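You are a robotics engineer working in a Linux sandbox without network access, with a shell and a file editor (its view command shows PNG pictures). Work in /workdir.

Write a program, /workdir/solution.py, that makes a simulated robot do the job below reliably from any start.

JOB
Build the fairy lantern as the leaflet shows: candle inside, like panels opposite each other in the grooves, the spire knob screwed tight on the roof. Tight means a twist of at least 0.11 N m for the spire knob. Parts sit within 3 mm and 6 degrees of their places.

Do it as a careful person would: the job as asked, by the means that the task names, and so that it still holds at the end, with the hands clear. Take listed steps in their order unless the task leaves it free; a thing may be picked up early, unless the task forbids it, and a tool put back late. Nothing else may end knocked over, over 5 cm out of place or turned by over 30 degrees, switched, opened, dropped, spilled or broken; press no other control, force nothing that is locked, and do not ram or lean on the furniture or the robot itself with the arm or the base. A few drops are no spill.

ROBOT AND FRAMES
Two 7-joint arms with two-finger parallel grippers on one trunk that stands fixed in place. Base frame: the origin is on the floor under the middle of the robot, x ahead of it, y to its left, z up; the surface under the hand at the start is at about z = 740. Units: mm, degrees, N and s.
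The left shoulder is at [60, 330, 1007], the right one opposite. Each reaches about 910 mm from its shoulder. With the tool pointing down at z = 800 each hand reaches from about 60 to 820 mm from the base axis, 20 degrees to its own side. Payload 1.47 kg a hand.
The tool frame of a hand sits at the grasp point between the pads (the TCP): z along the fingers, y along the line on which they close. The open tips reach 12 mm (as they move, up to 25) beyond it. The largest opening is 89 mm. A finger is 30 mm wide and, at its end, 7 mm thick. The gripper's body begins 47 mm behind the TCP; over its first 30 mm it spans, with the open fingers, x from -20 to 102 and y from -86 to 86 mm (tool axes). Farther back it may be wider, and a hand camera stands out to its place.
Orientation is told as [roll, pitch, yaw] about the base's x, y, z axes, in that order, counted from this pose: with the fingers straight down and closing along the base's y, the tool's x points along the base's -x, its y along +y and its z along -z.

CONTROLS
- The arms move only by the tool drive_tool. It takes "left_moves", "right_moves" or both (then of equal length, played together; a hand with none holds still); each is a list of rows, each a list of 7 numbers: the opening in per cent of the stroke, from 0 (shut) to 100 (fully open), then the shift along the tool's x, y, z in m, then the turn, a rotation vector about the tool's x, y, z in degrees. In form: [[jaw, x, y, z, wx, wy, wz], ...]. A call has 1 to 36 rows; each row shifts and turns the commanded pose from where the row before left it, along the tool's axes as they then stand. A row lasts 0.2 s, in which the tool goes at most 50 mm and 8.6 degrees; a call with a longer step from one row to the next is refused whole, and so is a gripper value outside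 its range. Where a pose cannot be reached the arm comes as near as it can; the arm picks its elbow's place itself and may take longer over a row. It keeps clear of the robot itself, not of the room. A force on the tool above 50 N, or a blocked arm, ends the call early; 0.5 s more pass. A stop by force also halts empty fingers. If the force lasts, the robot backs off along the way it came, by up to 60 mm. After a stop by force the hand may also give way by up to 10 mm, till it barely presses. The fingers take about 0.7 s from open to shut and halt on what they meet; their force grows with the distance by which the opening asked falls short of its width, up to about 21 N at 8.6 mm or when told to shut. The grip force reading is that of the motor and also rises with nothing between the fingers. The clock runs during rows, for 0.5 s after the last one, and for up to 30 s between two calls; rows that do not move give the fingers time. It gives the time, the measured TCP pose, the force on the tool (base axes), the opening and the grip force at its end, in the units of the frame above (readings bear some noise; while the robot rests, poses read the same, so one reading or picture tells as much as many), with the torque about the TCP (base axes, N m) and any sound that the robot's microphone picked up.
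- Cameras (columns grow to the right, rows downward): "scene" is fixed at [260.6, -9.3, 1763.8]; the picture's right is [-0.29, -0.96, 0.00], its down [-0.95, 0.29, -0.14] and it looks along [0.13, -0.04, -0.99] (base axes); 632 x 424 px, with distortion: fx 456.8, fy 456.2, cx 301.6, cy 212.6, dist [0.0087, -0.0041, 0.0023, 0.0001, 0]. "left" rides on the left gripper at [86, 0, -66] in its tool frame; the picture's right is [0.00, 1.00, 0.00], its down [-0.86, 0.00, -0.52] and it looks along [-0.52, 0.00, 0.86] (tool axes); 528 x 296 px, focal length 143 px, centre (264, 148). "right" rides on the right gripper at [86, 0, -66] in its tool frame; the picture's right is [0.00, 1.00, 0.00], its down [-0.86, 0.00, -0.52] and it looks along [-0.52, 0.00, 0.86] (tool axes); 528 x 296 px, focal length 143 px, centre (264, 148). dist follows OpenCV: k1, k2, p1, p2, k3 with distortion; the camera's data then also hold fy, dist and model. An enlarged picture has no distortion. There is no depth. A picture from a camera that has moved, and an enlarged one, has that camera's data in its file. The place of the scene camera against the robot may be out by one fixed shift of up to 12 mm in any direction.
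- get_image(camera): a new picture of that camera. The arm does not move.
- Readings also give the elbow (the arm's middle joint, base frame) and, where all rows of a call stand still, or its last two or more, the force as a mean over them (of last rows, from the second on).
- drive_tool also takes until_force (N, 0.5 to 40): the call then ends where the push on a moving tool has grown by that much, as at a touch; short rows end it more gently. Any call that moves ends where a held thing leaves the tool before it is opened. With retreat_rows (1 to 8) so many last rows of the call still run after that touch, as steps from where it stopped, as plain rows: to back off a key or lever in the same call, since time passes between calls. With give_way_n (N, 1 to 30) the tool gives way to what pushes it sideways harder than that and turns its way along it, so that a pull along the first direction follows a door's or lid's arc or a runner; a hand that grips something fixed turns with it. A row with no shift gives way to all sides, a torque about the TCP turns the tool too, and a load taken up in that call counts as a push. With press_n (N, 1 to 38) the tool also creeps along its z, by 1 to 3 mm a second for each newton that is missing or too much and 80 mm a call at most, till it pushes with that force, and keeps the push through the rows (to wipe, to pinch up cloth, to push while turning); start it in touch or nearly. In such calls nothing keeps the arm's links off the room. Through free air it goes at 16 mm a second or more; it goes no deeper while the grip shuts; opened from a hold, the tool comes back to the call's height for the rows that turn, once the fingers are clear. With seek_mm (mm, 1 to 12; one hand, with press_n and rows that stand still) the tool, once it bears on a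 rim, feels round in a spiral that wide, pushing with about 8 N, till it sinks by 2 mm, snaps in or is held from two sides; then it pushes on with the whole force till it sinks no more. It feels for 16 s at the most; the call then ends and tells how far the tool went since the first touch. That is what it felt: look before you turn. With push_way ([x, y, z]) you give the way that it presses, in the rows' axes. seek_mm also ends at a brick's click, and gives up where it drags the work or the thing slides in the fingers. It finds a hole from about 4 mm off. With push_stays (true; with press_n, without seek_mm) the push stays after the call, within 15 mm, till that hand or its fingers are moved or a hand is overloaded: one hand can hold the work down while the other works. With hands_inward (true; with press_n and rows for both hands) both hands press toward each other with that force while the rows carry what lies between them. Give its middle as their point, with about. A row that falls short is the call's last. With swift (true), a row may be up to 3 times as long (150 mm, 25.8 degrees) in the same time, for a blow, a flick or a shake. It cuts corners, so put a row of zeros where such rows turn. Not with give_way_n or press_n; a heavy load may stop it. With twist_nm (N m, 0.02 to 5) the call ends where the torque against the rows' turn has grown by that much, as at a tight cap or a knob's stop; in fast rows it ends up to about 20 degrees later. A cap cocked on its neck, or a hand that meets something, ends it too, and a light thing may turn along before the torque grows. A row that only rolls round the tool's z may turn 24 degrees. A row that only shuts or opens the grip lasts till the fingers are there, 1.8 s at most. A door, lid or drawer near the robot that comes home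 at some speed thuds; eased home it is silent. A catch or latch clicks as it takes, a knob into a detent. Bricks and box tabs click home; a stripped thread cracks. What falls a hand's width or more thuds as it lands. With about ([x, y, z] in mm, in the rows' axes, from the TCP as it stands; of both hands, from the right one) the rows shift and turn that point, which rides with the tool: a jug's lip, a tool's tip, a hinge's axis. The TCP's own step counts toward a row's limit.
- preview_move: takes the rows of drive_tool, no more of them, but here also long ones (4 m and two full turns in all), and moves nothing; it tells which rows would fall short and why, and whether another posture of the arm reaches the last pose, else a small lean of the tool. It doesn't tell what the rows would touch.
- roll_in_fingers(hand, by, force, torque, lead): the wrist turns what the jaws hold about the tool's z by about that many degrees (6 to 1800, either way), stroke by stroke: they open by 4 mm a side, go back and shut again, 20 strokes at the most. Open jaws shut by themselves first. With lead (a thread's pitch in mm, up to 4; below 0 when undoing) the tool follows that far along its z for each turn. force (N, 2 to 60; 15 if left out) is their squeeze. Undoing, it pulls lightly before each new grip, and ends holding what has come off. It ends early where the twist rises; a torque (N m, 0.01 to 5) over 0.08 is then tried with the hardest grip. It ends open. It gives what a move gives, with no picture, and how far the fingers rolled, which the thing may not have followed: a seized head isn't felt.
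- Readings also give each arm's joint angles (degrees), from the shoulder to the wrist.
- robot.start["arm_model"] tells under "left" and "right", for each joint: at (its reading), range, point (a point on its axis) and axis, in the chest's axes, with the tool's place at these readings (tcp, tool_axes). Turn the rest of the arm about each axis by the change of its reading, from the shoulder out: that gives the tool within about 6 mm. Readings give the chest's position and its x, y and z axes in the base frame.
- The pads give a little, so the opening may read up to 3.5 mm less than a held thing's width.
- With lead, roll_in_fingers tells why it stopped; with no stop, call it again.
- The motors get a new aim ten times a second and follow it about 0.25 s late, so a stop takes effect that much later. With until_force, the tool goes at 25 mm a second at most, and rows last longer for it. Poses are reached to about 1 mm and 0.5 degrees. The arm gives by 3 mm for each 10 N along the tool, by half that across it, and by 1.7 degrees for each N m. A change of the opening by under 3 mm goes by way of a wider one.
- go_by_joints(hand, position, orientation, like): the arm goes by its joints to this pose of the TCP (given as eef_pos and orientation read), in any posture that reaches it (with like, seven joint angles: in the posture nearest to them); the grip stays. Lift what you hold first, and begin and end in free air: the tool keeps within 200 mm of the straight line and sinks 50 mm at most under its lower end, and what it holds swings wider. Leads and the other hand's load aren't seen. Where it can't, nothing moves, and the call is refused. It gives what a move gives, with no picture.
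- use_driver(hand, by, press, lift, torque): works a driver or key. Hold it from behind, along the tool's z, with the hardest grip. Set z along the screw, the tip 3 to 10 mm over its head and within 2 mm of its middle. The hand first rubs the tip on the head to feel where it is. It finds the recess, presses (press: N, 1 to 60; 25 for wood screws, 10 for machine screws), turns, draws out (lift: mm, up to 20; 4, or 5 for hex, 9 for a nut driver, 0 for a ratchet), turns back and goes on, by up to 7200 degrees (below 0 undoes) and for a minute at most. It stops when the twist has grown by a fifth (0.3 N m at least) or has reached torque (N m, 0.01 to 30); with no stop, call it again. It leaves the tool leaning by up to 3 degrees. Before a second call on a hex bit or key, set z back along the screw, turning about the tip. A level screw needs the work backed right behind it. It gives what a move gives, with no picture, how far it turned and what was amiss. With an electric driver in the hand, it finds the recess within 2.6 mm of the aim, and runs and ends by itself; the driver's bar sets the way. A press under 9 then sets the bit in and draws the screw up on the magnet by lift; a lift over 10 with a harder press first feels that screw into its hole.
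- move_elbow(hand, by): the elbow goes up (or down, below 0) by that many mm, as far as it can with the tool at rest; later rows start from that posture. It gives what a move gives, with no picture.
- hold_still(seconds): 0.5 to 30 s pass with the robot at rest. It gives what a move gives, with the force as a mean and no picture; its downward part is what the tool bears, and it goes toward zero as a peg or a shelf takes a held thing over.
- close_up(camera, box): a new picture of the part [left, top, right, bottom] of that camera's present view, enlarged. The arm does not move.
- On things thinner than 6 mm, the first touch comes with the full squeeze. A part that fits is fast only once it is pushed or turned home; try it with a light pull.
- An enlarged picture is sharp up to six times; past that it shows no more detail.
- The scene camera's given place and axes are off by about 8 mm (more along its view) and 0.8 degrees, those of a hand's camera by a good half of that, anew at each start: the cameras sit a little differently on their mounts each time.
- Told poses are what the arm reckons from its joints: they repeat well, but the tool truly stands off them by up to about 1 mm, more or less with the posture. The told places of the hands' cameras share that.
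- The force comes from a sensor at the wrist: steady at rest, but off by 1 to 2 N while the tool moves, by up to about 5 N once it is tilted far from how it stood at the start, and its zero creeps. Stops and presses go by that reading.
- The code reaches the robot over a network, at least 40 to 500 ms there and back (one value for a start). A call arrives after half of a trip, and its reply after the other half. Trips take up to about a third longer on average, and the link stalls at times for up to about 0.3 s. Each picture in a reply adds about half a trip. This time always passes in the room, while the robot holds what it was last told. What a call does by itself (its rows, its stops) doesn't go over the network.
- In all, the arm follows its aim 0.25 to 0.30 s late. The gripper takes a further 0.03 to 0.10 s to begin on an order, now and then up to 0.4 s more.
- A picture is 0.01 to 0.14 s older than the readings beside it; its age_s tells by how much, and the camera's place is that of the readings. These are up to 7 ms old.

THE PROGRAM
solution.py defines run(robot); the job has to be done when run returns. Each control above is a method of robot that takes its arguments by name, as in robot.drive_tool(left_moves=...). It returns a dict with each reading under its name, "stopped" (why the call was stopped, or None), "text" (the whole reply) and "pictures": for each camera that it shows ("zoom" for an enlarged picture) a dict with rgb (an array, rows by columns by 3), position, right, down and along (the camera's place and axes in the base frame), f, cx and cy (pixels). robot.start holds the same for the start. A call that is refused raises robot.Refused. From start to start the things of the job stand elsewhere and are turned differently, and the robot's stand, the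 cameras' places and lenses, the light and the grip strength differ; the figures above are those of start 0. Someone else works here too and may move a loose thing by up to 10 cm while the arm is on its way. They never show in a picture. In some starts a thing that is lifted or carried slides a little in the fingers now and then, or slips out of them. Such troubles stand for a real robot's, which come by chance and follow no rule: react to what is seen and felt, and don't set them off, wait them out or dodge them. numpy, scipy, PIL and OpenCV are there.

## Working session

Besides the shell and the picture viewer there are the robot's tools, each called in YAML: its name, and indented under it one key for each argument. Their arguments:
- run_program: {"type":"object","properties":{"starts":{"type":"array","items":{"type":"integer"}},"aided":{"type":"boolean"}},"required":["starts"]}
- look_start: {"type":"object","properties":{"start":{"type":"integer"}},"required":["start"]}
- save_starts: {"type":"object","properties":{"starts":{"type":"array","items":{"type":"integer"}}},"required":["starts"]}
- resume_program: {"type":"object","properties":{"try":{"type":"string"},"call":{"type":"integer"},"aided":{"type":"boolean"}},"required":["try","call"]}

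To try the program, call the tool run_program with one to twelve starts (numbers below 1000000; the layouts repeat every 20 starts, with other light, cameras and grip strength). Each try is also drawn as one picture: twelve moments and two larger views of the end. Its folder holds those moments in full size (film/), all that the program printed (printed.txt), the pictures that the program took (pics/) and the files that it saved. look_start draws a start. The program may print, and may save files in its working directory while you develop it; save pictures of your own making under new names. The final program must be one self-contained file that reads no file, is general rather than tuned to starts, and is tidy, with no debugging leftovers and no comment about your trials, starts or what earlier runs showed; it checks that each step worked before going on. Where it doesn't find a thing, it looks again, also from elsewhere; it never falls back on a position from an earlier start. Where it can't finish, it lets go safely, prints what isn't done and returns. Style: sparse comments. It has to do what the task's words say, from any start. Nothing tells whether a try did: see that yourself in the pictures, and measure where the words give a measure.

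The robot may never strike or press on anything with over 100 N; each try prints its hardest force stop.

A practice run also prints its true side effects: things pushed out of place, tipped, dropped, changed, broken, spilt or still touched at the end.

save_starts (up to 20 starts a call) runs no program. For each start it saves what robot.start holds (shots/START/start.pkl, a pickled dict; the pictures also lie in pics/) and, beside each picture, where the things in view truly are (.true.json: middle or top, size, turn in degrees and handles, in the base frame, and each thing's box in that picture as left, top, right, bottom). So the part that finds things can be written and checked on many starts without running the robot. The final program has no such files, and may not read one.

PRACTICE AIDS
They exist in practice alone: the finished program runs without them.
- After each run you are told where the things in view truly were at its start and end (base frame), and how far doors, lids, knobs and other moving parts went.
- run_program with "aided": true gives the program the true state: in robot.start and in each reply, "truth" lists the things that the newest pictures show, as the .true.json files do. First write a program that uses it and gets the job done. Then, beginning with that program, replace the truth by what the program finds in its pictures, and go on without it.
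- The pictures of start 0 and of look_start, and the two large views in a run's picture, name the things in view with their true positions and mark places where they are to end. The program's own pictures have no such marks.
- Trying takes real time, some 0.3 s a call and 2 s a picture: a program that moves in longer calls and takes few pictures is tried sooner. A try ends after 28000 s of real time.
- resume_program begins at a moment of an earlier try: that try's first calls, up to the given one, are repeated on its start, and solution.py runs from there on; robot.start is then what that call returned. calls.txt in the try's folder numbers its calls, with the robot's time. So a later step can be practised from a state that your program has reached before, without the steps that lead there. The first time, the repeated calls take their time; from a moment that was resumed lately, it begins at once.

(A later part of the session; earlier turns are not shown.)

run_program:
  starts: [1000,1001,1002,1003,1004,1005,1006,1007,1008,1009]

```text
start 1000: the program ran to its end; ended at 889 s after 377 calls; force stops 0; side effects: none; picture: runs/041_start1000/film.png
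truly, at the start (base frame, mm): electric candle middle [289.0, -199.0, 777.0], turned -52.0 degrees; grooved post middle [330.0, 145.0, 813.0], turned -90.0 degrees; grooved post middle [400.0, 145.0, 813.0], turned -90.0 degrees; grooved post middle [470.0, 145.0, 813.0], turned -90.0 degrees; grooved post middle [540.0, 145.0, 813.0], turned -90.0 degrees; moon panel middle [327.0, 247.0, 803.0], turned -90.0 degrees; star panel middle [397.0, 247.0, 803.0], turned -90.0 degrees; moon panel middle [537.0, 247.0, 803.0], turned -90.0 degrees; star panel middle [467.0, 247.0, 803.0], turned -90.0 degrees; lantern roof middle [531.0, -205.0, 785.0], turned 75.0 degrees; spire knob middle [475.0, -333.0, 770.0], turned -38.0 degrees; lantern base middle [445.0, -15.0, 761.0], turned -90.0 degrees; lantern project board middle [435.0, -15.0, 754.0], turned -90.0 degrees; lantern leaflet middle [774.0, 68.0, 873.0], turned -82.0 degrees; green t-shirt middle [616.0, -524.0, 775.0], its own corners (two of the hem, then the upper outer ends) [[572.0, -524.0, 745.0], [615.0, -540.0, 745.0], [664.0, -604.0, 745.0], [605.0, -418.0, 747.0]], the middle of its top edge [666.0, -499.0, 745.0], 20% lying open; purple t-shirt middle [625.0, 494.0, 775.0], its own corners (two of the hem, then the upper outer ends) [[668.0, 494.0, 745.0], [625.0, 510.0, 745.0], [576.0, 574.0, 745.0], [635.0, 388.0, 747.0]], the middle of its top edge [574.0, 470.0, 745.0], 20% lying open
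truly, at the end (base frame, mm): electric candle middle [445.0, -14.0, 791.0], turned -83.0 degrees; grooved post middle [403.0, 30.0, 821.0], turned -1.0 degrees; grooved post middle [489.0, 28.0, 821.0], turned -91.0 degrees; grooved post middle [401.0, -56.0, 821.0], turned -1.0 degrees; grooved post middle [487.0, -58.0, 821.0], turned 88.0 degrees; moon panel middle [488.0, -15.0, 820.0], turned -91.0 degrees; star panel middle [446.0, 29.0, 820.0], turned -2.0 degrees; moon panel middle [401.0, -13.0, 820.0], turned -91.0 degrees; star panel middle [444.0, -57.0, 820.0], turned -2.0 degrees; lantern roof middle [445.0, -14.0, 905.0], turned -92.0 degrees; spire knob middle [445.0, -14.0, 950.0], turned 60.0 degrees; green t-shirt middle [616.0, -524.0, 775.0], its own corners (two of the hem, then the upper outer ends) [[572.0, -524.0, 745.0], [615.0, -540.0, 745.0], [664.0, -604.0, 745.0], [605.0, -418.0, 747.0]], the middle of its top edge [666.0, -499.0, 745.0], 20% lying open; shirt basket middle [620.0, -520.0, 765.0], turned -90.0 degrees; purple t-shirt middle [625.0, 494.0, 775.0], its own corners (two of the hem, then the upper outer ends) [[668.0, 494.0, 745.0], [625.0, 510.0, 745.0], [576.0, 574.0, 745.0], [635.0, 388.0, 747.0]], the middle of its top edge [574.0, 470.0, 745.0], 20% lying open; shirt basket middle [620.0, 490.0, 765.0], turned -90.0 degrees
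The lantern is built.
t 888 calls 377 cpu 71

start 1001: the program ran to its end; ended at 846 s after 426 calls; force stops 0; side effects: none; picture: runs/041_start1001/film.png
truly, at the start (base frame, mm): electric candle middle [387.0, -58.0, 777.0], turned 41.0 degrees; grooved post middle [430.0, 245.0, 813.0], turned -90.0 degrees; grooved post middle [500.0, 245.0, 813.0], turned -90.0 degrees; grooved post middle [570.0, 245.0, 813.0], turned -90.0 degrees; grooved post middle [640.0, 245.0, 813.0], turned -90.0 degrees; moon panel middle [427.0, 347.0, 803.0], turned -90.0 degrees; star panel middle [497.0, 347.0, 803.0], turned -90.0 degrees; moon panel middle [637.0, 347.0, 803.0], turned -90.0 degrees; star panel middle [567.0, 347.0, 803.0], turned -90.0 degrees; lantern roof middle [634.0, -69.0, 785.0], turned 89.0 degrees; spire knob middle [358.0, 110.0, 759.0], turned -144.0 degrees; lantern base middle [545.0, 85.0, 761.0], turned -90.0 degrees; lantern project board middle [535.0, 85.0, 754.0], turned -90.0 degrees; lantern leaflet middle [831.0, 1.0, 873.0], turned -90.0 degrees
truly, at the end (base frame, mm): electric candle middle [545.0, 84.0, 791.0], turned -79.0 degrees; grooved post middle [502.0, 43.0, 821.0], turned 90.0 degrees; grooved post middle [503.0, 129.0, 821.0], turned -91.0 degrees; grooved post middle [589.0, 128.0, 821.0], turned -90.0 degrees; grooved post middle [588.0, 42.0, 821.0], turned 89.0 degrees; moon panel middle [588.0, 85.0, 820.0], turned -91.0 degrees; star panel middle [546.0, 128.0, 820.0], turned -1.0 degrees; moon panel middle [502.0, 86.0, 820.0], turned 88.0 degrees; star panel middle [544.0, 42.0, 820.0], turned -1.0 degrees; lantern roof middle [545.0, 85.0, 905.0], turned 88.0 degrees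; spire knob middle [545.0, 85.0, 950.0], turned -135.0 degrees; green t-shirt middle [715.0, -424.0, 775.0], its own corners (two of the hem, then the upper outer ends) [[672.0, -424.0, 745.0], [715.0, -440.0, 745.0], [764.0, -504.0, 745.0], [704.0, -318.0, 747.0]], the middle of its top edge [766.0, -399.0, 745.0], 20% lying open; shirt basket middle [720.0, -420.0, 765.0], turned -90.0 degrees; purple t-shirt middle [724.0, 594.0, 775.0], its own corners (two of the hem, then the upper outer ends) [[768.0, 594.0, 745.0], [725.0, 610.0, 745.0], [676.0, 674.0, 745.0], [735.0, 488.0, 747.0]], the middle of its top edge [674.0, 570.0, 745.0], 20% lying open; shirt basket middle [720.0, 590.0, 765.0], turned -90.0 degrees
Trying again: a moon panel sits 5.1 mm and 0.7 degrees off.
Trying again: a star panel is nowhere to be seen.
The lantern is built.
t 846 calls 426 cpu 73

start 1002: the program ran to its end; ended at 830 s after 366 calls; force stops 0; side effects: none; picture: runs/041_start1002/film.png
truly, at the start (base frame, mm): electric candle middle [299.0, 29.0, 777.0], turned -106.0 degrees; grooved post middle [330.0, 95.0, 813.0], turned -90.0 degrees; grooved post middle [400.0, 95.0, 813.0], turned -90.0 degrees; grooved post middle [470.0, 95.0, 813.0], turned -90.0 degrees; grooved post middle [540.0, 95.0, 813.0], turned -90.0 degrees; moon panel middle [327.0, 197.0, 803.0], turned -90.0 degrees; star panel middle [397.0, 197.0, 803.0], turned -90.0 degrees; moon panel middle [537.0, 197.0, 803.0], turned -90.0 degrees; star panel middle [467.0, 197.0, 803.0], turned -90.0 degrees; lantern roof middle [472.0, -247.0, 785.0], turned 8.0 degrees; spire knob middle [362.0, -234.0, 770.0], turned 146.0 degrees; lantern base middle [445.0, -65.0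, 761.0], turned -90.0 degrees; lantern project board middle [435.0, -65.0, 754.0], turned -90.0 degrees; lantern leaflet middle [766.0, -50.0, 873.0], turned -75.0 degrees
truly, at the end (base frame, mm): electric candle middle [445.0, -66.0, 791.0], turned -137.0 degrees; grooved post middle [403.0, -22.0, 821.0], turned -91.0 degrees; grooved post middle [402.0, -108.0, 821.0], turned 0.0 degrees; grooved post middle [489.0, -23.0, 821.0], turned -90.0 degrees; grooved post middle [488.0, -109.0, 821.0], turned 178.0 degrees; moon panel middle [402.0, -64.0, 820.0], turned -91.0 degrees; star panel middle [446.0, -22.0, 820.0], turned -2.0 degrees; moon panel middle [489.0, -66.0, 820.0], turned -91.0 degrees; star panel middle [445.0, -108.0, 820.0], turned -1.0 degrees; lantern roof middle [445.0, -65.0, 905.0], turned 178.0 degrees; spire knob middle [445.0, -65.0, 950.0], turned -61.0 degrees; green t-shirt middle [615.0, -574.0, 775.0], its own corners (two of the hem, then the upper outer ends) [[572.0, -574.0, 745.0], [615.0, -590.0, 745.0], [664.0, -654.0, 745.0], [604.0, -468.0, 747.0]], the middle of its top edge [665.0, -549.0, 745.0], 20% lying open; shirt basket middle [620.0, -570.0, 765.0], turned -90.0 degrees; purple t-shirt middle [625.0, 444.0, 775.0], its own corners (two of the hem, then the upper outer ends) [[668.0, 444.0, 745.0], [625.0, 460.0, 745.0], [576.0, 524.0, 745.0], [636.0, 338.0, 747.0]], the middle of its top edge [575.0, 419.0, 745.0], 20% lying open; shirt basket middle [620.0, 440.0, 765.0], turned -90.0 degrees
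The lantern is built.
t 830 calls 366 cpu 69

start 1003: the program ran to its end; ended at 1069 s after 481 calls; force stops 0; side effects: none; picture: runs/041_start1003/film.png
truly, at the start (base frame, mm): electric candle middle [308.0, -177.0, 777.0], turned -80.0 degrees; grooved post middle [330.0, 95.0, 813.0], turned -90.0 degrees; grooved post middle [400.0, 95.0, 813.0], turned -90.0 degrees; grooved post middle [470.0, 95.0, 813.0], turned -90.0 degrees; grooved post middle [540.0, 95.0, 813.0], turned -90.0 degrees; moon panel middle [327.0, 197.0, 803.0], turned -90.0 degrees; star panel middle [397.0, 197.0, 803.0], turned -90.0 degrees; moon panel middle [537.0, 197.0, 803.0], turned -90.0 degrees; star panel middle [467.0, 197.0, 803.0], turned -90.0 degrees; lantern roof middle [460.0, -337.0, 785.0], turned 103.0 degrees; spire knob middle [258.0, -158.0, 759.0], turned 14.0 degrees; lantern base middle [445.0, -65.0, 761.0], turned -90.0 degrees; lantern project board middle [435.0, -65.0, 754.0], turned -90.0 degrees; lantern leaflet middle [770.0, -99.0, 873.0], turned -84.0 degrees; purple t-shirt middle [625.0, 444.0, 775.0], its own corners (two of the hem, then the upper outer ends) [[668.0, 444.0, 745.0], [625.0, 460.0, 745.0], [576.0, 524.0, 745.0], [636.0, 338.0, 747.0]], the middle of its top edge [574.0, 420.0, 745.0], 20% lying open; shirt basket middle [620.0, 440.0, 765.0], turned -90.0 degrees
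truly, at the end (base frame, mm): electric candle middle [445.0, -65.0, 791.0], turned 160.0 degrees; grooved post middle [403.0, -22.0, 821.0], turned -91.0 degrees; grooved post middle [402.0, -107.0, 821.0], turned -1.0 degrees; grooved post middle [489.0, -22.0, 821.0], turned -90.0 degrees; grooved post middle [488.0, -108.0, 821.0], turned 179.0 degrees; moon panel middle [402.0, -64.0, 820.0], turned 89.0 degrees; star panel middle [444.0, -108.0, 820.0], turned -1.0 degrees; moon panel middle [489.0, -66.0, 820.0], turned -91.0 degrees; star panel middle [446.0, -22.0, 820.0], turned -1.0 degrees; lantern roof middle [446.0, -65.0, 905.0], turned -92.0 degrees; spire knob middle [446.0, -65.0, 950.0], turned 77.0 degrees; green t-shirt middle [616.0, -574.0, 775.0], its own corners (two of the hem, then the upper outer ends) [[572.0, -574.0, 745.0], [615.0, -590.0, 745.0], [664.0, -654.0, 745.0], [605.0, -468.0, 747.0]], the middle of its top edge [666.0, -549.0, 745.0], 20% lying open; shirt basket middle [620.0, -570.0, 765.0], turned -90.0 degrees; purple t-shirt middle [625.0, 444.0, 775.0], its own corners (two of the hem, then the upper outer ends) [[668.0, 444.0, 745.0], [625.0, 460.0, 745.0], [576.0, 524.0, 745.0], [636.0, 338.0, 747.0]], the middle of its top edge [574.0, 420.0, 745.0], 20% lying open; shirt basket middle [620.0, 440.0, 765.0], turned -90.0 degrees
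Trying again: a spire knob slipped out of the fingers.
Trying again: a spire knob lay where no hand could take it.
Trying again: a spire knob is not where it was.
The lantern is built.
t 1069 calls 481 cpu 142

start 1004: the program ran to its end; ended at 781 s after 388 calls; force stops 0; side effects: none; picture: runs/041_start1004/film.png
truly, at the start (base frame, mm): electric candle middle [246.0, 47.0, 766.0], turned 179.0 degrees; grooved post middle [330.0, 195.0, 813.0], turned -90.0 degrees; grooved post middle [400.0, 195.0, 813.0], turned -90.0 degrees; grooved post middle [470.0, 195.0, 813.0], turned -90.0 degrees; grooved post middle [540.0, 195.0, 813.0], turned -90.0 degrees; moon panel middle [327.0, 297.0, 803.0], turned -90.0 degrees; star panel middle [397.0, 297.0, 803.0], turned -90.0 degrees; moon panel middle [537.0, 297.0, 803.0], turned -90.0 degrees; star panel middle [467.0, 297.0, 803.0], turned -90.0 degrees; lantern roof middle [537.0, -210.0, 785.0], turned 46.0 degrees; spire knob middle [418.0, -98.0, 770.0], turned -9.0 degrees; lantern base middle [445.0, 35.0, 761.0], turned -90.0 degrees; lantern leaflet middle [776.0, -42.0, 873.0], turned -85.0 degrees; lantern project board middle [435.0, 35.0, 754.0], turned -90.0 degrees; purple t-shirt middle [625.0, 544.0, 775.0], its own corners (two of the hem, then the upper outer ends) [[668.0, 544.0, 745.0], [625.0, 560.0, 745.0], [576.0, 624.0, 745.0], [636.0, 438.0, 747.0]], the middle of its top edge [575.0, 519.0, 745.0], 20% lying open
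truly, at the end (base frame, mm): electric candle middle [446.0, 34.0, 791.0], turned 178.0 degrees; grooved post middle [403.0, 79.0, 821.0], turned -91.0 degrees; grooved post middle [402.0, -7.0, 821.0], turned -2.0 degrees; grooved post middle [488.0, -9.0, 821.0], turned 89.0 degrees; grooved post middle [489.0, 77.0, 821.0], turned -91.0 degrees; moon panel middle [489.0, 34.0, 820.0], turned 89.0 degrees; star panel middle [445.0, -8.0, 820.0], turned -2.0 degrees; moon panel middle [402.0, 36.0, 820.0], turned -92.0 degrees; star panel middle [447.0, 78.0, 820.0], turned -1.0 degrees; lantern roof middle [446.0, 35.0, 905.0], turned -92.0 degrees; spire knob middle [446.0, 35.0, 950.0], turned -88.0 degrees; green t-shirt middle [615.0, -474.0, 775.0], its own corners (two of the hem, then the upper outer ends) [[572.0, -474.0, 745.0], [615.0, -490.0, 745.0], [664.0, -554.0, 745.0], [604.0, -368.0, 747.0]], the middle of its top edge [665.0, -449.0, 745.0], 20% lying open; shirt basket middle [620.0, -470.0, 765.0], turned -90.0 degrees; purple t-shirt middle [625.0, 544.0, 775.0], its own corners (two of the hem, then the upper outer ends) [[668.0, 544.0, 745.0], [625.0, 560.0, 745.0], [576.0, 624.0, 745.0], [636.0, 438.0, 747.0]], the middle of its top edge [575.0, 519.0, 745.0], 20% lying open; shirt basket middle [620.0, 540.0, 765.0], turned -90.0 degrees
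The lantern is built.
t 781 calls 388 cpu 67

start 1005: the program ran to its end; ended at 851 s after 396 calls; force stops 0; side effects: none; picture: runs/041_start1005/film.png
truly, at the start (base frame, mm): electric candle middle [676.0, -198.0, 777.0], turned 93.0 degrees; grooved post middle [430.0, 95.0, 813.0], turned -90.0 degrees; grooved post middle [500.0, 95.0, 813.0], turned -90.0 degrees; grooved post middle [570.0, 95.0, 813.0], turned -90.0 degrees; grooved post middle [640.0, 95.0, 813.0], turned -90.0 degrees; moon panel middle [427.0, 197.0, 803.0], turned -90.0 degrees; star panel middle [497.0, 197.0, 803.0], turned -90.0 degrees; moon panel middle [637.0, 197.0, 803.0], turned -90.0 degrees; star panel middle [567.0, 197.0, 803.0], turned -90.0 degrees; lantern roof middle [407.0, -359.0, 785.0], turned 86.0 degrees; spire knob middle [414.0, -117.0, 770.0], turned 80.0 degrees; lantern base middle [545.0, -65.0, 761.0], turned -90.0 degrees; lantern project board middle [535.0, -65.0, 754.0], turned -90.0 degrees
truly, at the end (base frame, mm): electric candle middle [545.0, -64.0, 791.0], turned -39.0 degrees; grooved post middle [588.0, -108.0, 821.0], turned 90.0 degrees; grooved post middle [502.0, -107.0, 821.0], turned -2.0 degrees; grooved post middle [503.0, -21.0, 821.0], turned -90.0 degrees; grooved post middle [589.0, -22.0, 821.0], turned -91.0 degrees; moon panel middle [588.0, -65.0, 820.0], turned 90.0 degrees; star panel middle [546.0, -21.0, 820.0], turned -1.0 degrees; moon panel middle [502.0, -64.0, 820.0], turned -91.0 degrees; star panel middle [544.0, -108.0, 820.0], turned -1.0 degrees; lantern roof middle [545.0, -65.0, 905.0], turned -92.0 degrees; spire knob middle [545.0, -65.0, 950.0], turned 107.0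 degrees; green t-shirt middle [716.0, -574.0, 775.0], its own corners (two of the hem, then the upper outer ends) [[672.0, -574.0, 745.0], [715.0, -590.0, 745.0], [764.0, -654.0, 745.0], [705.0, -468.0, 747.0]], the middle of its top edge [766.0, -549.0, 745.0], 20% lying open; shirt basket middle [720.0, -570.0, 765.0], turned -90.0 degrees
Trying again: a candle is not where it was.
The lantern is built.
t 850 calls 396 cpu 93

start 1006: the program ran to its end; ended at 906 s after 417 calls; force stops 0; side effects: none; picture: runs/041_start1006/film.png
truly, at the start (base frame, mm): electric candle middle [172.0, 216.0, 758.0], turned 83.0 degrees; grooved post middle [280.0, 245.0, 813.0], turned -90.0 degrees; grooved post middle [350.0, 245.0, 813.0], turned -90.0 degrees; grooved post middle [420.0, 245.0, 813.0], turned -90.0 degrees; grooved post middle [490.0, 245.0, 813.0], turned -90.0 degrees; moon panel middle [277.0, 347.0, 803.0], turned -90.0 degrees; star panel middle [347.0, 347.0, 803.0], turned -90.0 degrees; moon panel middle [487.0, 347.0, 803.0], turned -90.0 degrees; star panel middle [417.0, 347.0, 803.0], turned -90.0 degrees; lantern roof middle [471.0, -150.0, 785.0], turned 126.0 degrees; spire knob middle [206.0, 141.0, 762.0], turned -121.0 degrees; green t-shirt middle [565.0, -424.0, 775.0], its own corners (two of the hem, then the upper outer ends) [[522.0, -424.0, 745.0], [565.0, -440.0, 745.0], [614.0, -504.0, 745.0], [554.0, -318.0, 747.0]], the middle of its top edge [615.0, -399.0, 745.0], 20% lying open; shirt basket middle [570.0, -420.0, 765.0], turned -90.0 degrees; folded teal t-shirt middle [830.0, -380.0, 771.0], turned -89.0 degrees; folded teal t-shirt middle [840.0, -376.0, 750.0], turned -91.0 degrees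; lantern leaflet middle [700.0, 10.0, 873.0], turned -82.0 degrees
truly, at the end (base frame, mm): electric candle middle [394.0, 85.0, 791.0], turned 113.0 degrees; grooved post middle [352.0, 128.0, 821.0], turned -91.0 degrees; grooved post middle [351.0, 42.0, 821.0], turned -1.0 degrees; grooved post middle [437.0, 42.0, 821.0], turned 89.0 degrees; grooved post middle [438.0, 128.0, 821.0], turned -91.0 degrees; moon panel middle [438.0, 84.0, 820.0], turned -91.0 degrees; star panel middle [394.0, 42.0, 820.0], turned -1.0 degrees; moon panel middle [352.0, 86.0, 820.0], turned -91.0 degrees; star panel middle [396.0, 128.0, 820.0], turned -1.0 degrees; lantern roof middle [395.0, 85.0, 905.0], turned -2.0 degrees; spire knob middle [395.0, 85.0, 950.0], turned 64.0 degrees; green t-shirt middle [565.0, -424.0, 775.0], its own corners (two of the hem, then the upper outer ends) [[522.0, -424.0, 745.0], [565.0, -440.0, 745.0], [614.0, -504.0, 745.0], [554.0, -318.0, 747.0]], the middle of its top edge [615.0, -399.0, 745.0], 20% lying open; purple t-shirt middle [575.0, 594.0, 775.0], its own corners (two of the hem, then the upper outer ends) [[618.0, 594.0, 745.0], [575.0, 610.0, 745.0], [526.0, 674.0, 745.0], [586.0, 488.0, 747.0]], the middle of its top edge [525.0, 569.0, 745.0], 20% lying open; shirt basket middle [570.0, -420.0, 765.0], turned -90.0 degrees; shirt basket middle [570.0, 590.0, 765.0], turned -90.0 degrees; folded teal t-shirt middle [830.0, -380.0, 771.0], turned -89.0 degrees
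Trying again: a candle is not where it was.
The lantern is built.
t 906 calls 417 cpu 90

start 1007: the program ran to its end; ended at 937 s after 391 calls; force stops 0; side effects: none; picture: runs/041_start1007/film.png
truly, at the start (base frame, mm): electric candle middle [394.0, -226.0, 777.0], turned -172.0 degrees; grooved post middle [330.0, 95.0, 813.0], turned -90.0 degrees; grooved post middle [400.0, 95.0, 813.0], turned -90.0 degrees; grooved post middle [470.0, 95.0, 813.0], turned -90.0 degrees; grooved post middle [540.0, 95.0, 813.0], turned -90.0 degrees; moon panel middle [327.0, 197.0, 803.0], turned -90.0 degrees; star panel middle [397.0, 197.0, 803.0], turned -90.0 degrees; moon panel middle [537.0, 197.0, 803.0], turned -90.0 degrees; star panel middle [467.0, 197.0, 803.0], turned -90.0 degrees; lantern roof middle [393.0, -366.0, 785.0], turned -54.0 degrees; spire knob middle [244.0, -227.0, 759.0], turned -175.0 degrees; lantern base middle [445.0, -65.0, 761.0], turned -90.0 degrees; lantern project board middle [435.0, -65.0, 754.0], turned -90.0 degrees; lantern leaflet middle [769.0, -85.0, 873.0], turned -91.0 degrees; purple t-shirt middle [625.0, 444.0, 775.0], its own corners (two of the hem, then the upper outer ends) [[668.0, 444.0, 745.0], [625.0, 460.0, 745.0], [576.0, 524.0, 745.0], [636.0, 338.0, 747.0]], the middle of its top edge [574.0, 420.0, 745.0], 20% lying open; shirt basket middle [620.0, 440.0, 765.0], turned -90.0 degrees
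truly, at the end (base frame, mm): electric candle middle [446.0, -64.0, 791.0], turned 7.0 degrees; grooved post middle [403.0, -21.0, 821.0], turned -1.0 degrees; grooved post middle [489.0, -22.0, 821.0], turned -91.0 degrees; grooved post middle [401.0, -107.0, 821.0], turned -1.0 degrees; grooved post middle [487.0, -108.0, 821.0], turned 179.0 degrees; moon panel middle [488.0, -65.0, 820.0], turned 89.0 degrees; star panel middle [444.0, -107.0, 820.0], turned 179.0 degrees; moon panel middle [402.0, -63.0, 820.0], turned -92.0 degrees; star panel middle [446.0, -21.0, 820.0], turned -2.0 degrees; lantern roof middle [446.0, -64.0, 905.0], turned 88.0 degrees; spire knob middle [446.0, -64.0, 950.0], turned -22.0 degrees; green t-shirt middle [616.0, -574.0, 775.0], its own corners (two of the hem, then the upper outer ends) [[572.0, -574.0, 745.0], [615.0, -590.0, 745.0], [664.0, -654.0, 745.0], [605.0, -468.0, 747.0]], the middle of its top edge [666.0, -549.0, 745.0], 20% lying open; shirt basket middle [620.0, -570.0, 765.0], turned -90.0 degrees; purple t-shirt middle [625.0, 444.0, 775.0], its own corners (two of the hem, then the upper outer ends) [[668.0, 444.0, 745.0], [625.0, 460.0, 745.0], [576.0, 524.0, 745.0], [636.0, 338.0, 747.0]], the middle of its top edge [574.0, 420.0, 745.0], 20% lying open; shirt basket middle [620.0, 440.0, 765.0], turned -90.0 degrees
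The lantern is built.
t 937 calls 391 cpu 73

start 1008: the program ran to its end; ended at 812 s after 392 calls; force stops 0; side effects: none; picture: runs/041_start1008/film.png
truly, at the start (base frame, mm): electric candle middle [558.0, 73.0, 777.0], turned 99.0 degrees; grooved post middle [330.0, 195.0, 813.0], turned -90.0 degrees; grooved post middle [400.0, 195.0, 813.0], turned -90.0 degrees; grooved post middle [470.0, 195.0, 813.0], turned -90.0 degrees; grooved post middle [540.0, 195.0, 813.0], turned -90.0 degrees; moon panel middle [327.0, 297.0, 803.0], turned -90.0 degrees; star panel middle [397.0, 297.0, 803.0], turned -90.0 degrees; moon panel middle [537.0, 297.0, 803.0], turned -90.0 degrees; star panel middle [467.0, 297.0, 803.0], turned -90.0 degrees; lantern roof middle [348.0, -236.0, 785.0], turned 152.0 degrees; spire knob middle [576.0, -51.0, 770.0], turned 96.0 degrees; lantern base middle [445.0, 35.0, 761.0], turned -90.0 degrees; lantern leaflet middle [714.0, -61.0, 873.0], turned -88.0 degrees; lantern project board middle [435.0, 35.0, 754.0], turned -90.0 degrees; purple t-shirt middle [625.0, 544.0, 775.0], its own corners (two of the hem, then the upper outer ends) [[668.0, 544.0, 745.0], [625.0, 560.0, 745.0], [576.0, 624.0, 745.0], [635.0, 438.0, 747.0]], the middle of its top edge [574.0, 520.0, 745.0], 20% lying open; shirt basket middle [620.0, 540.0, 765.0], turned -90.0 degrees
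truly, at the end (base frame, mm): electric candle middle [446.0, 35.0, 791.0], turned 129.0 degrees; grooved post middle [403.0, 78.0, 821.0], turned -91.0 degrees; grooved post middle [402.0, -8.0, 821.0], turned -1.0 degrees; grooved post middle [489.0, 77.0, 821.0], turned -91.0 degrees; grooved post middle [488.0, -9.0, 821.0], turned 89.0 degrees; moon panel middle [488.0, 34.0, 820.0], turned 88.0 degrees; star panel middle [444.0, -8.0, 820.0], turned -2.0 degrees; moon panel middle [402.0, 36.0, 820.0], turned -92.0 degrees; star panel middle [446.0, 78.0, 820.0], turned -2.0 degrees; lantern roof middle [445.0, 35.0, 905.0], turned -2.0 degrees; spire knob middle [445.0, 35.0, 950.0], turned -4.0 degrees; green t-shirt middle [616.0, -474.0, 775.0], its own corners (two of the hem, then the upper outer ends) [[572.0, -474.0, 745.0], [615.0, -490.0, 745.0], [664.0, -554.0, 745.0], [605.0, -368.0, 747.0]], the middle of its top edge [666.0, -449.0, 745.0], 20% lying open; shirt basket middle [620.0, -470.0, 765.0], turned -90.0 degrees; purple t-shirt middle [625.0, 544.0, 775.0], its own corners (two of the hem, then the upper outer ends) [[668.0, 544.0, 745.0], [625.0, 560.0, 745.0], [576.0, 624.0, 745.0], [635.0, 438.0, 747.0]], the middle of its top edge [574.0, 520.0, 745.0], 20% lying open; shirt basket middle [620.0, 540.0, 765.0], turned -90.0 degrees
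The lantern is built.
t 812 calls 392 cpu 70

start 1009: the program ran to its end; ended at 867 s after 379 calls; force stops 0; side effects: none; picture: runs/041_start1009/film.png
truly, at the start (base frame, mm): electric candle middle [579.0, -19.0, 777.0], turned -86.0 degrees; grooved post middle [330.0, 145.0, 813.0], turned -90.0 degrees; grooved post middle [400.0, 145.0, 813.0], turned -90.0 degrees; grooved post middle [470.0, 145.0, 813.0], turned -90.0 degrees; grooved post middle [540.0, 145.0, 813.0], turned -90.0 degrees; moon panel middle [327.0, 247.0, 803.0], turned -90.0 degrees; star panel middle [397.0, 247.0, 803.0], turned -90.0 degrees; moon panel middle [537.0, 247.0, 803.0], turned -90.0 degrees; star panel middle [467.0, 247.0, 803.0], turned -90.0 degrees; lantern roof middle [535.0, -227.0, 785.0], turned -172.0 degrees; spire knob middle [409.0, -294.0, 770.0], turned -180.0 degrees; lantern base middle [445.0, -15.0, 761.0], turned -90.0 degrees; lantern project board middle [435.0, -15.0, 754.0], turned -90.0 degrees; lantern leaflet middle [764.0, 94.0, 873.0], turned -98.0 degrees
truly, at the end (base frame, mm): electric candle middle [445.0, -15.0, 791.0], turned -57.0 degrees; grooved post middle [403.0, 29.0, 821.0], turned -90.0 degrees; grooved post middle [402.0, -58.0, 821.0], turned -1.0 degrees; grooved post middle [489.0, 28.0, 821.0], turned -91.0 degrees; grooved post middle [488.0, -58.0, 821.0], turned 90.0 degrees; moon panel middle [402.0, -14.0, 820.0], turned -91.0 degrees; star panel middle [446.0, 28.0, 820.0], turned -1.0 degrees; moon panel middle [488.0, -16.0, 820.0], turned 89.0 degrees; star panel middle [445.0, -58.0, 820.0], turned -1.0 degrees; lantern roof middle [445.0, -15.0, 905.0], turned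 -2.0 degrees; spire knob middle [445.0, -15.0, 950.0], turned -83.0 degrees; green t-shirt middle [616.0, -524.0, 775.0], its own corners (two of the hem, then the upper outer ends) [[572.0, -524.0, 745.0], [615.0, -540.0, 745.0], [664.0, -604.0, 745.0], [605.0, -418.0, 747.0]], the middle of its top edge [666.0, -499.0, 745.0], 20% lying open; shirt basket middle [620.0, -520.0, 765.0], turned -90.0 degrees; purple t-shirt middle [625.0, 494.0, 775.0], its own corners (two of the hem, then the upper outer ends) [[668.0, 494.0, 745.0], [625.0, 510.0, 745.0], [576.0, 574.0, 745.0], [635.0, 388.0, 747.0]], the middle of its top edge [574.0, 470.0, 745.0], 20% lying open; shirt basket middle [620.0, 490.0, 765.0], turned -90.0 degrees
The lantern is built.
t 867 calls 379 cpu 68
```

```bash
cd /workdir && python3 dev/summ.py 041; for d in runs/041_*; do echo $d $(grep ' twist ' $d/log.txt | tail -4 | awk '{for(i=1;i<=NF;i++) if($i=="twist") printf "%s ", $(i+1)}'); done; ls runs/041_start1001; cat runs/041_start1001/printed.txt
```

```text
== 041_start1000 The lantern is built.
    cand/r/p-15; post/l; post/l+p; post/l; post/l+p; moon/l; moon/r; star/l; star/l; roof/r; spir/r dz6; [376   882] 
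== 041_start1001 The lantern is built.
    cand/l; post/l; post/l; post/l; post/l+p; moon/l; moon/l;
   [209 377] TROUBLE in inspect : a moon panel sits 5.1 mm and 0.7 degrees off
    moon/r sl3 dz-4; star/l;
   [269 493] TROUBLE in fetch : a star panel is nowhere to be seen
    star/l; roof/r; spir/r/c40 dz6; [424   840] 
== 041_start1002 The lantern is built.
    cand/l; post/l; post/l; post/l+p; post/l+p; moon/l; moon/l; star/l; star/l; roof/r; spir/r dz6; [365   823] 
== 041_start1003 The lantern is built.
    cand/l; post/l+p; post/l+p; post/l+p; post/l+p; moon/l x2 sl3; moon/r; star/l; star/l; roof/r; spir/l/p15/c119 relay
   [302 592] STOP drive_tool stopped in row 20 (left hand): the held thing left the tool; the commanded pose is now the measured one
   [302 592] TROUBLE in cross : a spire knob slipped out of the fingers
   [313 611] find_again [ 382.2 -143.3 761.4] lean 113.6 yaw -140.9 cpu 12.1
   [318 644] TROUBLE in fetch : a spire knob lay where no hand could take it
   [328 662] find_again [ 329.1 -108.8 764.1] lean 89.9 yaw 87.8 cpu 12.9
    spir/l/p-110/c285 relay
   [360 751] TROUBLE in fetch : a spire knob is not where it was
   [372 771] find_again [351.2 -80.7 768.9] lean 0.6 yaw 0.0 cpu 6.1
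    spir/r/p-30/c179 relay spir/r dz6; [479  1063] 
== 041_start1004 The lantern is built.
    cand/l; post/l+p; post/l+p; post/l+p sl6; post/l+p; moon/l sl6; moon/l; star/l dz2; star/l; roof/r; spir/r dz6; [386   774] 
== 041_start1005 The lantern is built.
   [ 73 148] TROUBLE in fetch : a candle is not where it was
   [ 81 163] find_again [ 632. -157.2 777.4] lean 1.8 yaw 0.3 cpu 14.7
    cand/r; post/l; post/l; post/l; post/l+p; moon/l; moon/l; star/l sl12 dz2; star/l; roof/r sl4; spir/r/c41 dz7; [394   844] 
== 041_start1006 The lantern is built.
    cand/l/p110/c288 relay
   [ 91 189] TROUBLE in fetch : a candle is not where it was
   [101 207] find_again [ 326. -134.9 776.7] lean 0.6 yaw -0.0 cpu 11.7
    cand/r; post/l+p; post/l; post/l; post/r; moon/l; moon/l/p30/c56; star/l; star/l; roof/r;
   [335 675] MISSED [163.2 133.9 826.7] yaw -172 right tcp [220.4 163. 992.3] yaw -145 tip [ 1.7 -9.4] w 46.7 F [-0.5 0.2 0. ] Mz 0.01 J [ 47 6 30 108 -13 64 48]
    spir/r/c54 dz7; [416   899] 
== 041_start1007 The lantern is built.
    cand/r; post/l; post/l+p; post/l; post/l+p; moon/l; moon/r; star/l; star/l; roof/r; spir/r/p-30/c108 relay spir/r dz6; [389   930] 
== 041_start1008 The lantern is built.
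    cand/l; post/l; post/l; post/l; post/l+p; moon/l; moon/l; star/l; star/l; roof/r/p-15; spir/l dz7; [391   805] 
== 041_start1009 The lantern is built.
    cand/l; post/l; post/l; post/l+p; post/l+p; moon/l; moon/r; star/l; star/l; roof/r; spir/r dz7; [377   860] 
runs/041_start1000 0.06 0.14 0.17 0.29
runs/041_start1001 0.15 0.11 0.14 0.30
runs/041_start1002 0.15 0.17 0.19 0.38
runs/041_start1003 0.14 0.16 0.18 0.28
runs/041_start1004 0.03 0.11 0.17 0.26
runs/041_start1005 0.14 0.10 0.04 0.22
runs/041_start1006 0.14 0.16 0.18 0.24
runs/041_start1007 0.12 0.17 0.18 0.33
runs/041_start1008 0.15 0.18 0.17 0.34
runs/041_start1009 0.16 0.17 0.20 0.34
calls.txt
film
film.png
log.txt
pics
printed.txt
solution.py
views.pkl
Trying again: a moon panel sits 5.1 mm and 0.7 degrees off.
Trying again: a star panel is nowhere to be seen.
The lantern is built.
t 846 calls 426 cpu 73
```

View /workdir/runs/041_start1003/film.png

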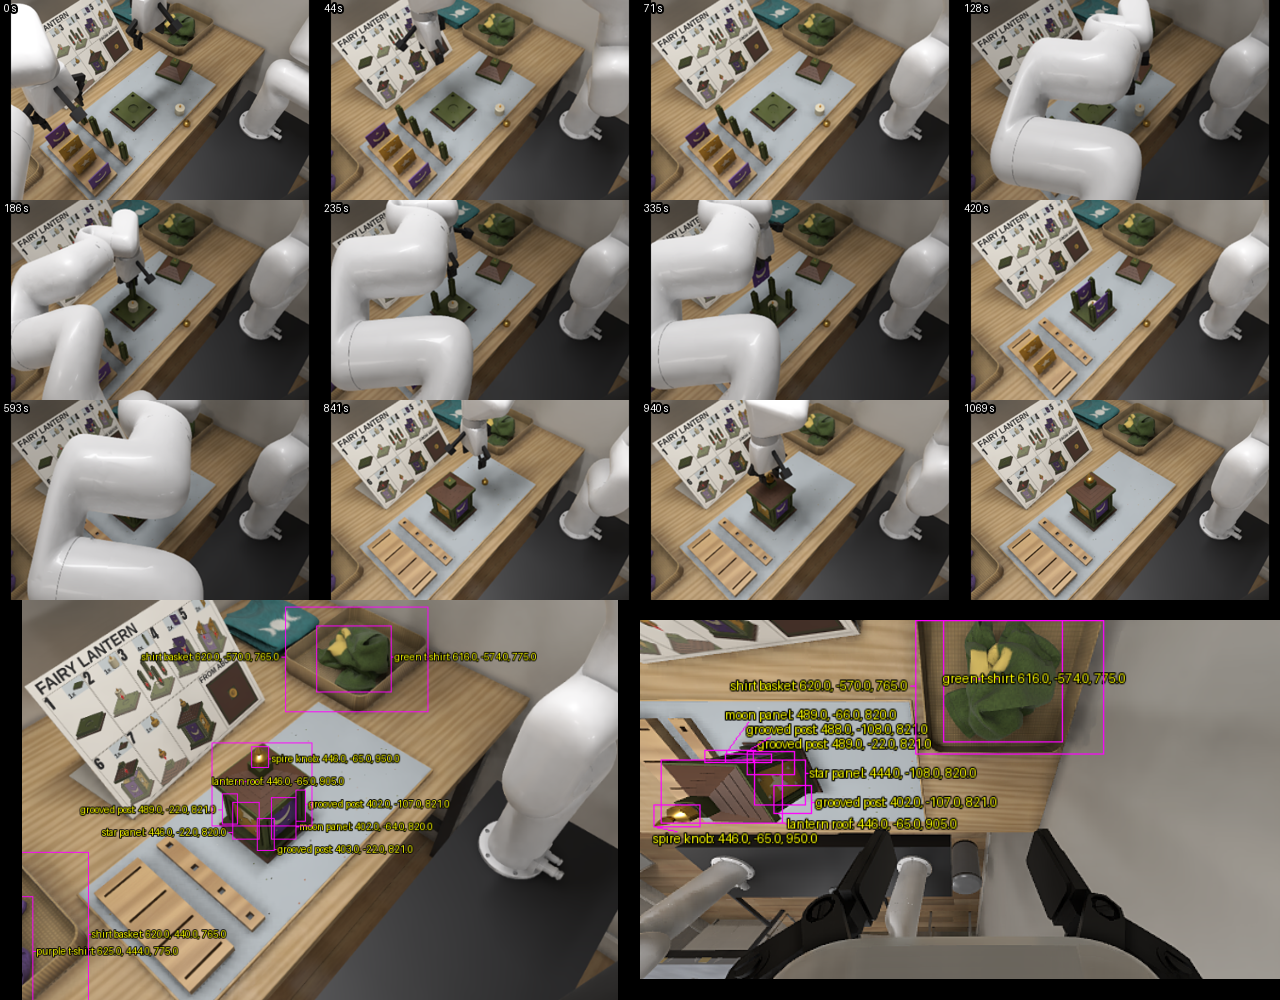

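```bash
cd /workdir && grep -n -E 'twist|put ' runs/041_start1005/log.txt | tail -32 | cut -c1-170; echo; grep -n -E 'twist' runs/041_start1006/log.txt | tail -12 | cut -c1-170
```

```text
91:[184   372] put dz -0.3 left tcp [502.3 -23.5 858.9] yaw 90 tip [-0.1 -0.2] w 18.3 F [-0.1  0.6  6.5] Mz 0.0 J [ 36  25   3 103  -2  52 -50] 
104:[204   413] put dz -0.3 left tcp [503.3 -65.5 864.8] yaw 90 tip [-0.   0.2] w 3.2 F [0.  0.  0.2] Mz 0.0 J [ 37  30   5  94  -3  57 -46] 
117:[226   461] put dz -0.6 left tcp [588.5 -65.6 864.8] yaw -90 tip [ 0.2 -0.2] w 3.2 F [-0.3  0.   0.6] Mz 0.0 J [ 37  44   0  71   0  66 127] 
130:[248   508] put dz 2.0 left tcp [546.8 -24.2 879.4] yaw -180 tip [ 0.2 -0.1] w 3.2 F [-0.6  0.   0.5] Mz 0.0 J [40 30 -4 91  2 59 35] 
143:[272   557] put dz -0.4 left tcp [ 546.4 -109.1  865.5] yaw -180 tip [ 0.1 -0.2] w 3.2 F [-0.5  0.   0.5] Mz 0.0 J [45 42 -4 73  3 65 41] 
156:[296   605] put dz 0.5 right tcp [545.8 -63.7 941.6] yaw 90 tip [ 0.  -0.1] w 30.0 F [0.1 0.4 0.1] Mz -0.02 J [  8  18  24  99  -8  64 124] 
170:[318   652] put dz 7.3 right tcp [546.  -63.8 964.4] yaw -1 tip [ 0.3 -0. ] w 26.5 F [0.  0.6 0.1] Mz -0.01 J [  29   16   -1   97    0   67 -150] 
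171:[319   653] twist -0.01 right tcp [546.1 -63.9 964.4] yaw -1 tip [0.3 0.1] w 26.5 F [-0.2  0.6  0. ] Mz -0.01 J [  29   16   -1   97    0   67 -150] 
172:[321   662]    drive 39 {'twist_nm': 0.06}  right tcp [545.8 -63.7 964. ] yaw 59 tip [-0.1  0.2] w 26.5 F [-0.2  0.5 -0.8] Mz 0.01 J [ 59  20 -36  96  12  68 142]
173:[326   675] twist -0.02 right tcp [546.3 -64.1 964.3] yaw -1 tip [-0.3 -0.1] w 26.7 F [-0.2  0.2  0.3] Mz -0.02 J [  29   16    0   97    0   67 -150] 
174:[328   685]    drive 39 {'twist_nm': 0.06}  right tcp [546.3 -63.9 963.5] yaw 59 tip [0. 0.] w 26.7 F [-0.2  1.   3.7] Mz 0.01 J [ 59  20 -36  96  12  68 142]
175:[333   698] twist 0.00 right tcp [546.  -64.3 962.9] yaw -2 tip [0.2 0.1] w 26.7 F [0.2 0.4 0.4] Mz 0.0 J [  26   16    3   97   -1   67 -149] 
176:[335   707]    drive 39 {'twist_nm': 0.06}  right tcp [545.5 -64.1 962. ] yaw 59 tip [0.1 0. ] w 26.7 F [0.2 0.9 0.5] Mz 0.0 J [ 60  19 -36  97  12  68 141]
177:[340   720] twist -0.01 right tcp [545.6 -63.8 961.5] yaw -1 tip [0.  0.3] w 26.7 F [0.2 0.7 0.2] Mz -0.01 J [  26   17    2   97   -1   67 -150] 
178:[342   730]    drive 39 {'twist_nm': 0.06}  right tcp [545.4 -63.5 962. ] yaw 59 tip [0.1 0. ] w 26.7 F [0.2 0.7 0.3] Mz -0.01 J [ 59  19 -36  97  12  68 142]
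179:[347   744] twist 0.00 right tcp [545.9 -64.  961.6] yaw -1 tip [-0.2  0.1] w 26.7 F [0.1 0.6 0.1] Mz 0.0 J [  26   16    3   97   -1   67 -149] 
180:[349   753]    drive 39 {'twist_nm': 0.06}  right tcp [546.2 -63.9 960.7] yaw 59 tip [ 0.1 -0.2] w 26.7 F [-0.3  1.3  3. ] Mz 0.0 J [ 59  19 -36  97  12  67 142]
181:[354   766] twist -0.01 right tcp [546.3 -63.8 959.6] yaw -1 tip [ 0.2 -0.1] w 26.7 F [0.  0.6 0.1] Mz -0.01 J [  26   16    3   97   -1   66 -149] 
182:[356   776]    drive 39 {'twist_nm': 0.06}  right tcp [545.4 -64.1 959.6] yaw 59 tip [ 0.2 -0. ] w 26.7 F [ 0.   0.8 -0.1] Mz 0.0 J [ 60  20 -36  97  13  67 142]
183:[361   790] twist -0.01 right tcp [546.2 -64.  960. ] yaw -1 tip [0.  0.1] w 26.7 F [0.2 0.8 0. ] Mz -0.01 J [  26   17    3   97   -1   66 -149] 
184:[363   799]    drive 39 {'twist_nm': 0.06}  right tcp [546.2 -63.5 958.9] yaw 58 tip [ 0.  -0.1] w 26.7 F [0.1 1.3 3.1] Mz 0.0 J [ 59  20 -36  97  12  67 142]
185:[368   812] twist -0.01 right tcp [546.2 -64.  958. ] yaw -1 tip [ 0.3 -0.1] w 26.7 F [0.4 1.  0.1] Mz -0.01 J [  26   16    3   98   -1   66 -149] 
186:[369   814]    drive 39 {'twist_nm': 0.06} STOPPED right tcp [546.1 -64.3 958.4] yaw -54 tip [ 0.1 -0.2] w 26.7 F [0.  0.6 0.3] Mz -0.08 J [ 33  16  -5  98   2  66 -9
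187:[371   817] twist 0.04 right tcp [546.1 -64.2 958.2] yaw -58 tip [ 0.2 -0.1] w 26.7 F [-0.1  0.8  3. ] Mz 0.04 J [ 33  16  -5  98   2  66 -94] 
188:[373   819] twist 0.08 right tcp [546.1 -64.  958.5] yaw -62 tip [ 0.2 -0.1] w 26.7 F [-0.2  0.7  2.8] Mz 0.08 J [ 33  16  -6  98   2  66 -90] 
189:[375   821] twist 0.12 right tcp [546.  -63.9 958.4] yaw -66 tip [ 0.2 -0.1] w 26.7 F [-0.2  0.6  2.4] Mz 0.12 J [ 34  16  -6  98   2  66 -87] 
190:[377   823] twist 0.13 right tcp [545.9 -63.8 958.4] yaw -70 tip [ 0.1 -0.1] w 26.7 F [-0.2  0.6  2.7] Mz 0.13 J [ 34  16  -6  98   2  66 -83] 
191:[379   825] twist 0.18 right tcp [546.  -63.7 958.1] yaw -74 tip [ 0.1 -0.1] w 26.7 F [0.1 0.8 2.6] Mz 0.18 J [ 34  16  -6  98   2  66 -79] 
192:[381   828] twist 0.14 right tcp [545.9 -63.6 957.9] yaw -78 tip [ 0.1 -0.1] w 26.7 F [-0.4  0.7  2.9] Mz 0.14 J [ 35  16  -7  98   2  66 -75] 
193:[383   830] twist 0.10 right tcp [546.  -63.9 957.8] yaw -82 tip [ 0.2 -0.1] w 26.7 F [-0.3  0.4  2.9] Mz 0.1 J [ 35  16  -7  98   2  66 -71] 
194:[385   832] twist 0.04 right tcp [546.  -63.9 957.6] yaw -86 tip [ 0.2 -0.1] w 26.5 F [-0.1  0.6  2.6] Mz 0.04 J [ 35  16  -8  98   3  66 -67] 
195:[387   834] twist 0.22 right tcp [545.9 -63.7 957.6] yaw -90 tip [0.2 0. ] w 26.0 F [-0.1  0.8  2.6] Mz 0.22 J [ 36  16  -8  98   3  66 -63] 

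188:[379   808]    drive 39 {'twist_nm': 0.06}  right tcp [395.6  84.8 960.5] yaw 81 tip [ 0.1 -0. ] w 26.5 F [-1.5  0.3  2.2] Mz 0.02 J [ 80  14 -33 102   9  65 144]
189:[384   821] twist 0.02 right tcp [395.6  85.1 960.1] yaw 21 tip [ 0.1 -0.1] w 26.5 F [-0.8  0.7  0.4] Mz 0.02 J [  53   12   -2  103    0   65 -150] 
190:[386   836]    drive 39 {'twist_nm': 0.06}  right tcp [395.2  84.6 959.8] yaw 81 tip [ 0.1 -0. ] w 26.5 F [-0.9  0.7  0.5] Mz 0.02 J [ 81  14 -34 103   9  65 144]
191:[391   850] twist 0.02 right tcp [395.6  85.4 959.6] yaw 21 tip [-0.1 -0.1] w 26.9 F [-0.7  0.1  0.1] Mz 0.02 J [  53   12   -2  103    0   65 -150] 
192:[393   863]    drive 39 {'twist_nm': 0.06}  right tcp [395.   84.7 959. ] yaw 82 tip [0. 0.] w 26.5 F [-0.9  0.6  0.2] Mz 0.04 J [ 82  15 -34 103   9  65 143]
193:[398   876] twist 0.01 right tcp [395.   84.5 959. ] yaw 21 tip [-0.2  0.2] w 26.9 F [-0.8  0.4  0.1] Mz 0.01 J [  54   13   -4  102    1   65 -151] 
194:[399   878]    drive 39 {'twist_nm': 0.06} STOPPED right tcp [395.1  84.3 958.9] yaw -28 tip [ 0.2 -0.2] w 26.5 F [-0.6  0.5  1. ] Mz -0.01 J [  57   12   -6  103    
195:[401   880] twist 0.10 right tcp [395.3  85.6 959.1] yaw -31 tip [ 0.2 -0.2] w 26.5 F [-0.6  0.2  2.5] Mz 0.1 J [ 57  12  -6 103   2  64 -98] 
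196:[403   883] twist 0.14 right tcp [395.1  85.5 959. ] yaw -35 tip [ 0.2 -0.2] w 26.5 F [-0.8  0.4  3.7] Mz 0.14 J [ 57  12  -7 103   2  64 -95] 
197:[405   885] twist 0.16 right tcp [395.4  85.8 959. ] yaw -39 tip [ 0.2 -0.2] w 26.5 F [-0.6  0.1  3.7] Mz 0.16 J [ 57  13  -7 103   2  64 -91] 
198:[407   887] twist 0.18 right tcp [395.1  85.9 959. ] yaw -43 tip [ 0.1 -0.1] w 26.5 F [-0.7  0.   3.9] Mz 0.18 J [ 58  13  -7 103   2  64 -87] 
199:[409   889] twist 0.24 right tcp [394.8  85.8 959. ] yaw -47 tip [ 0.2 -0.2] w 26.5 F [-0.8  0.1  3.9] Mz 0.24 J [ 58  12  -7 103   2  64 -83] 
```

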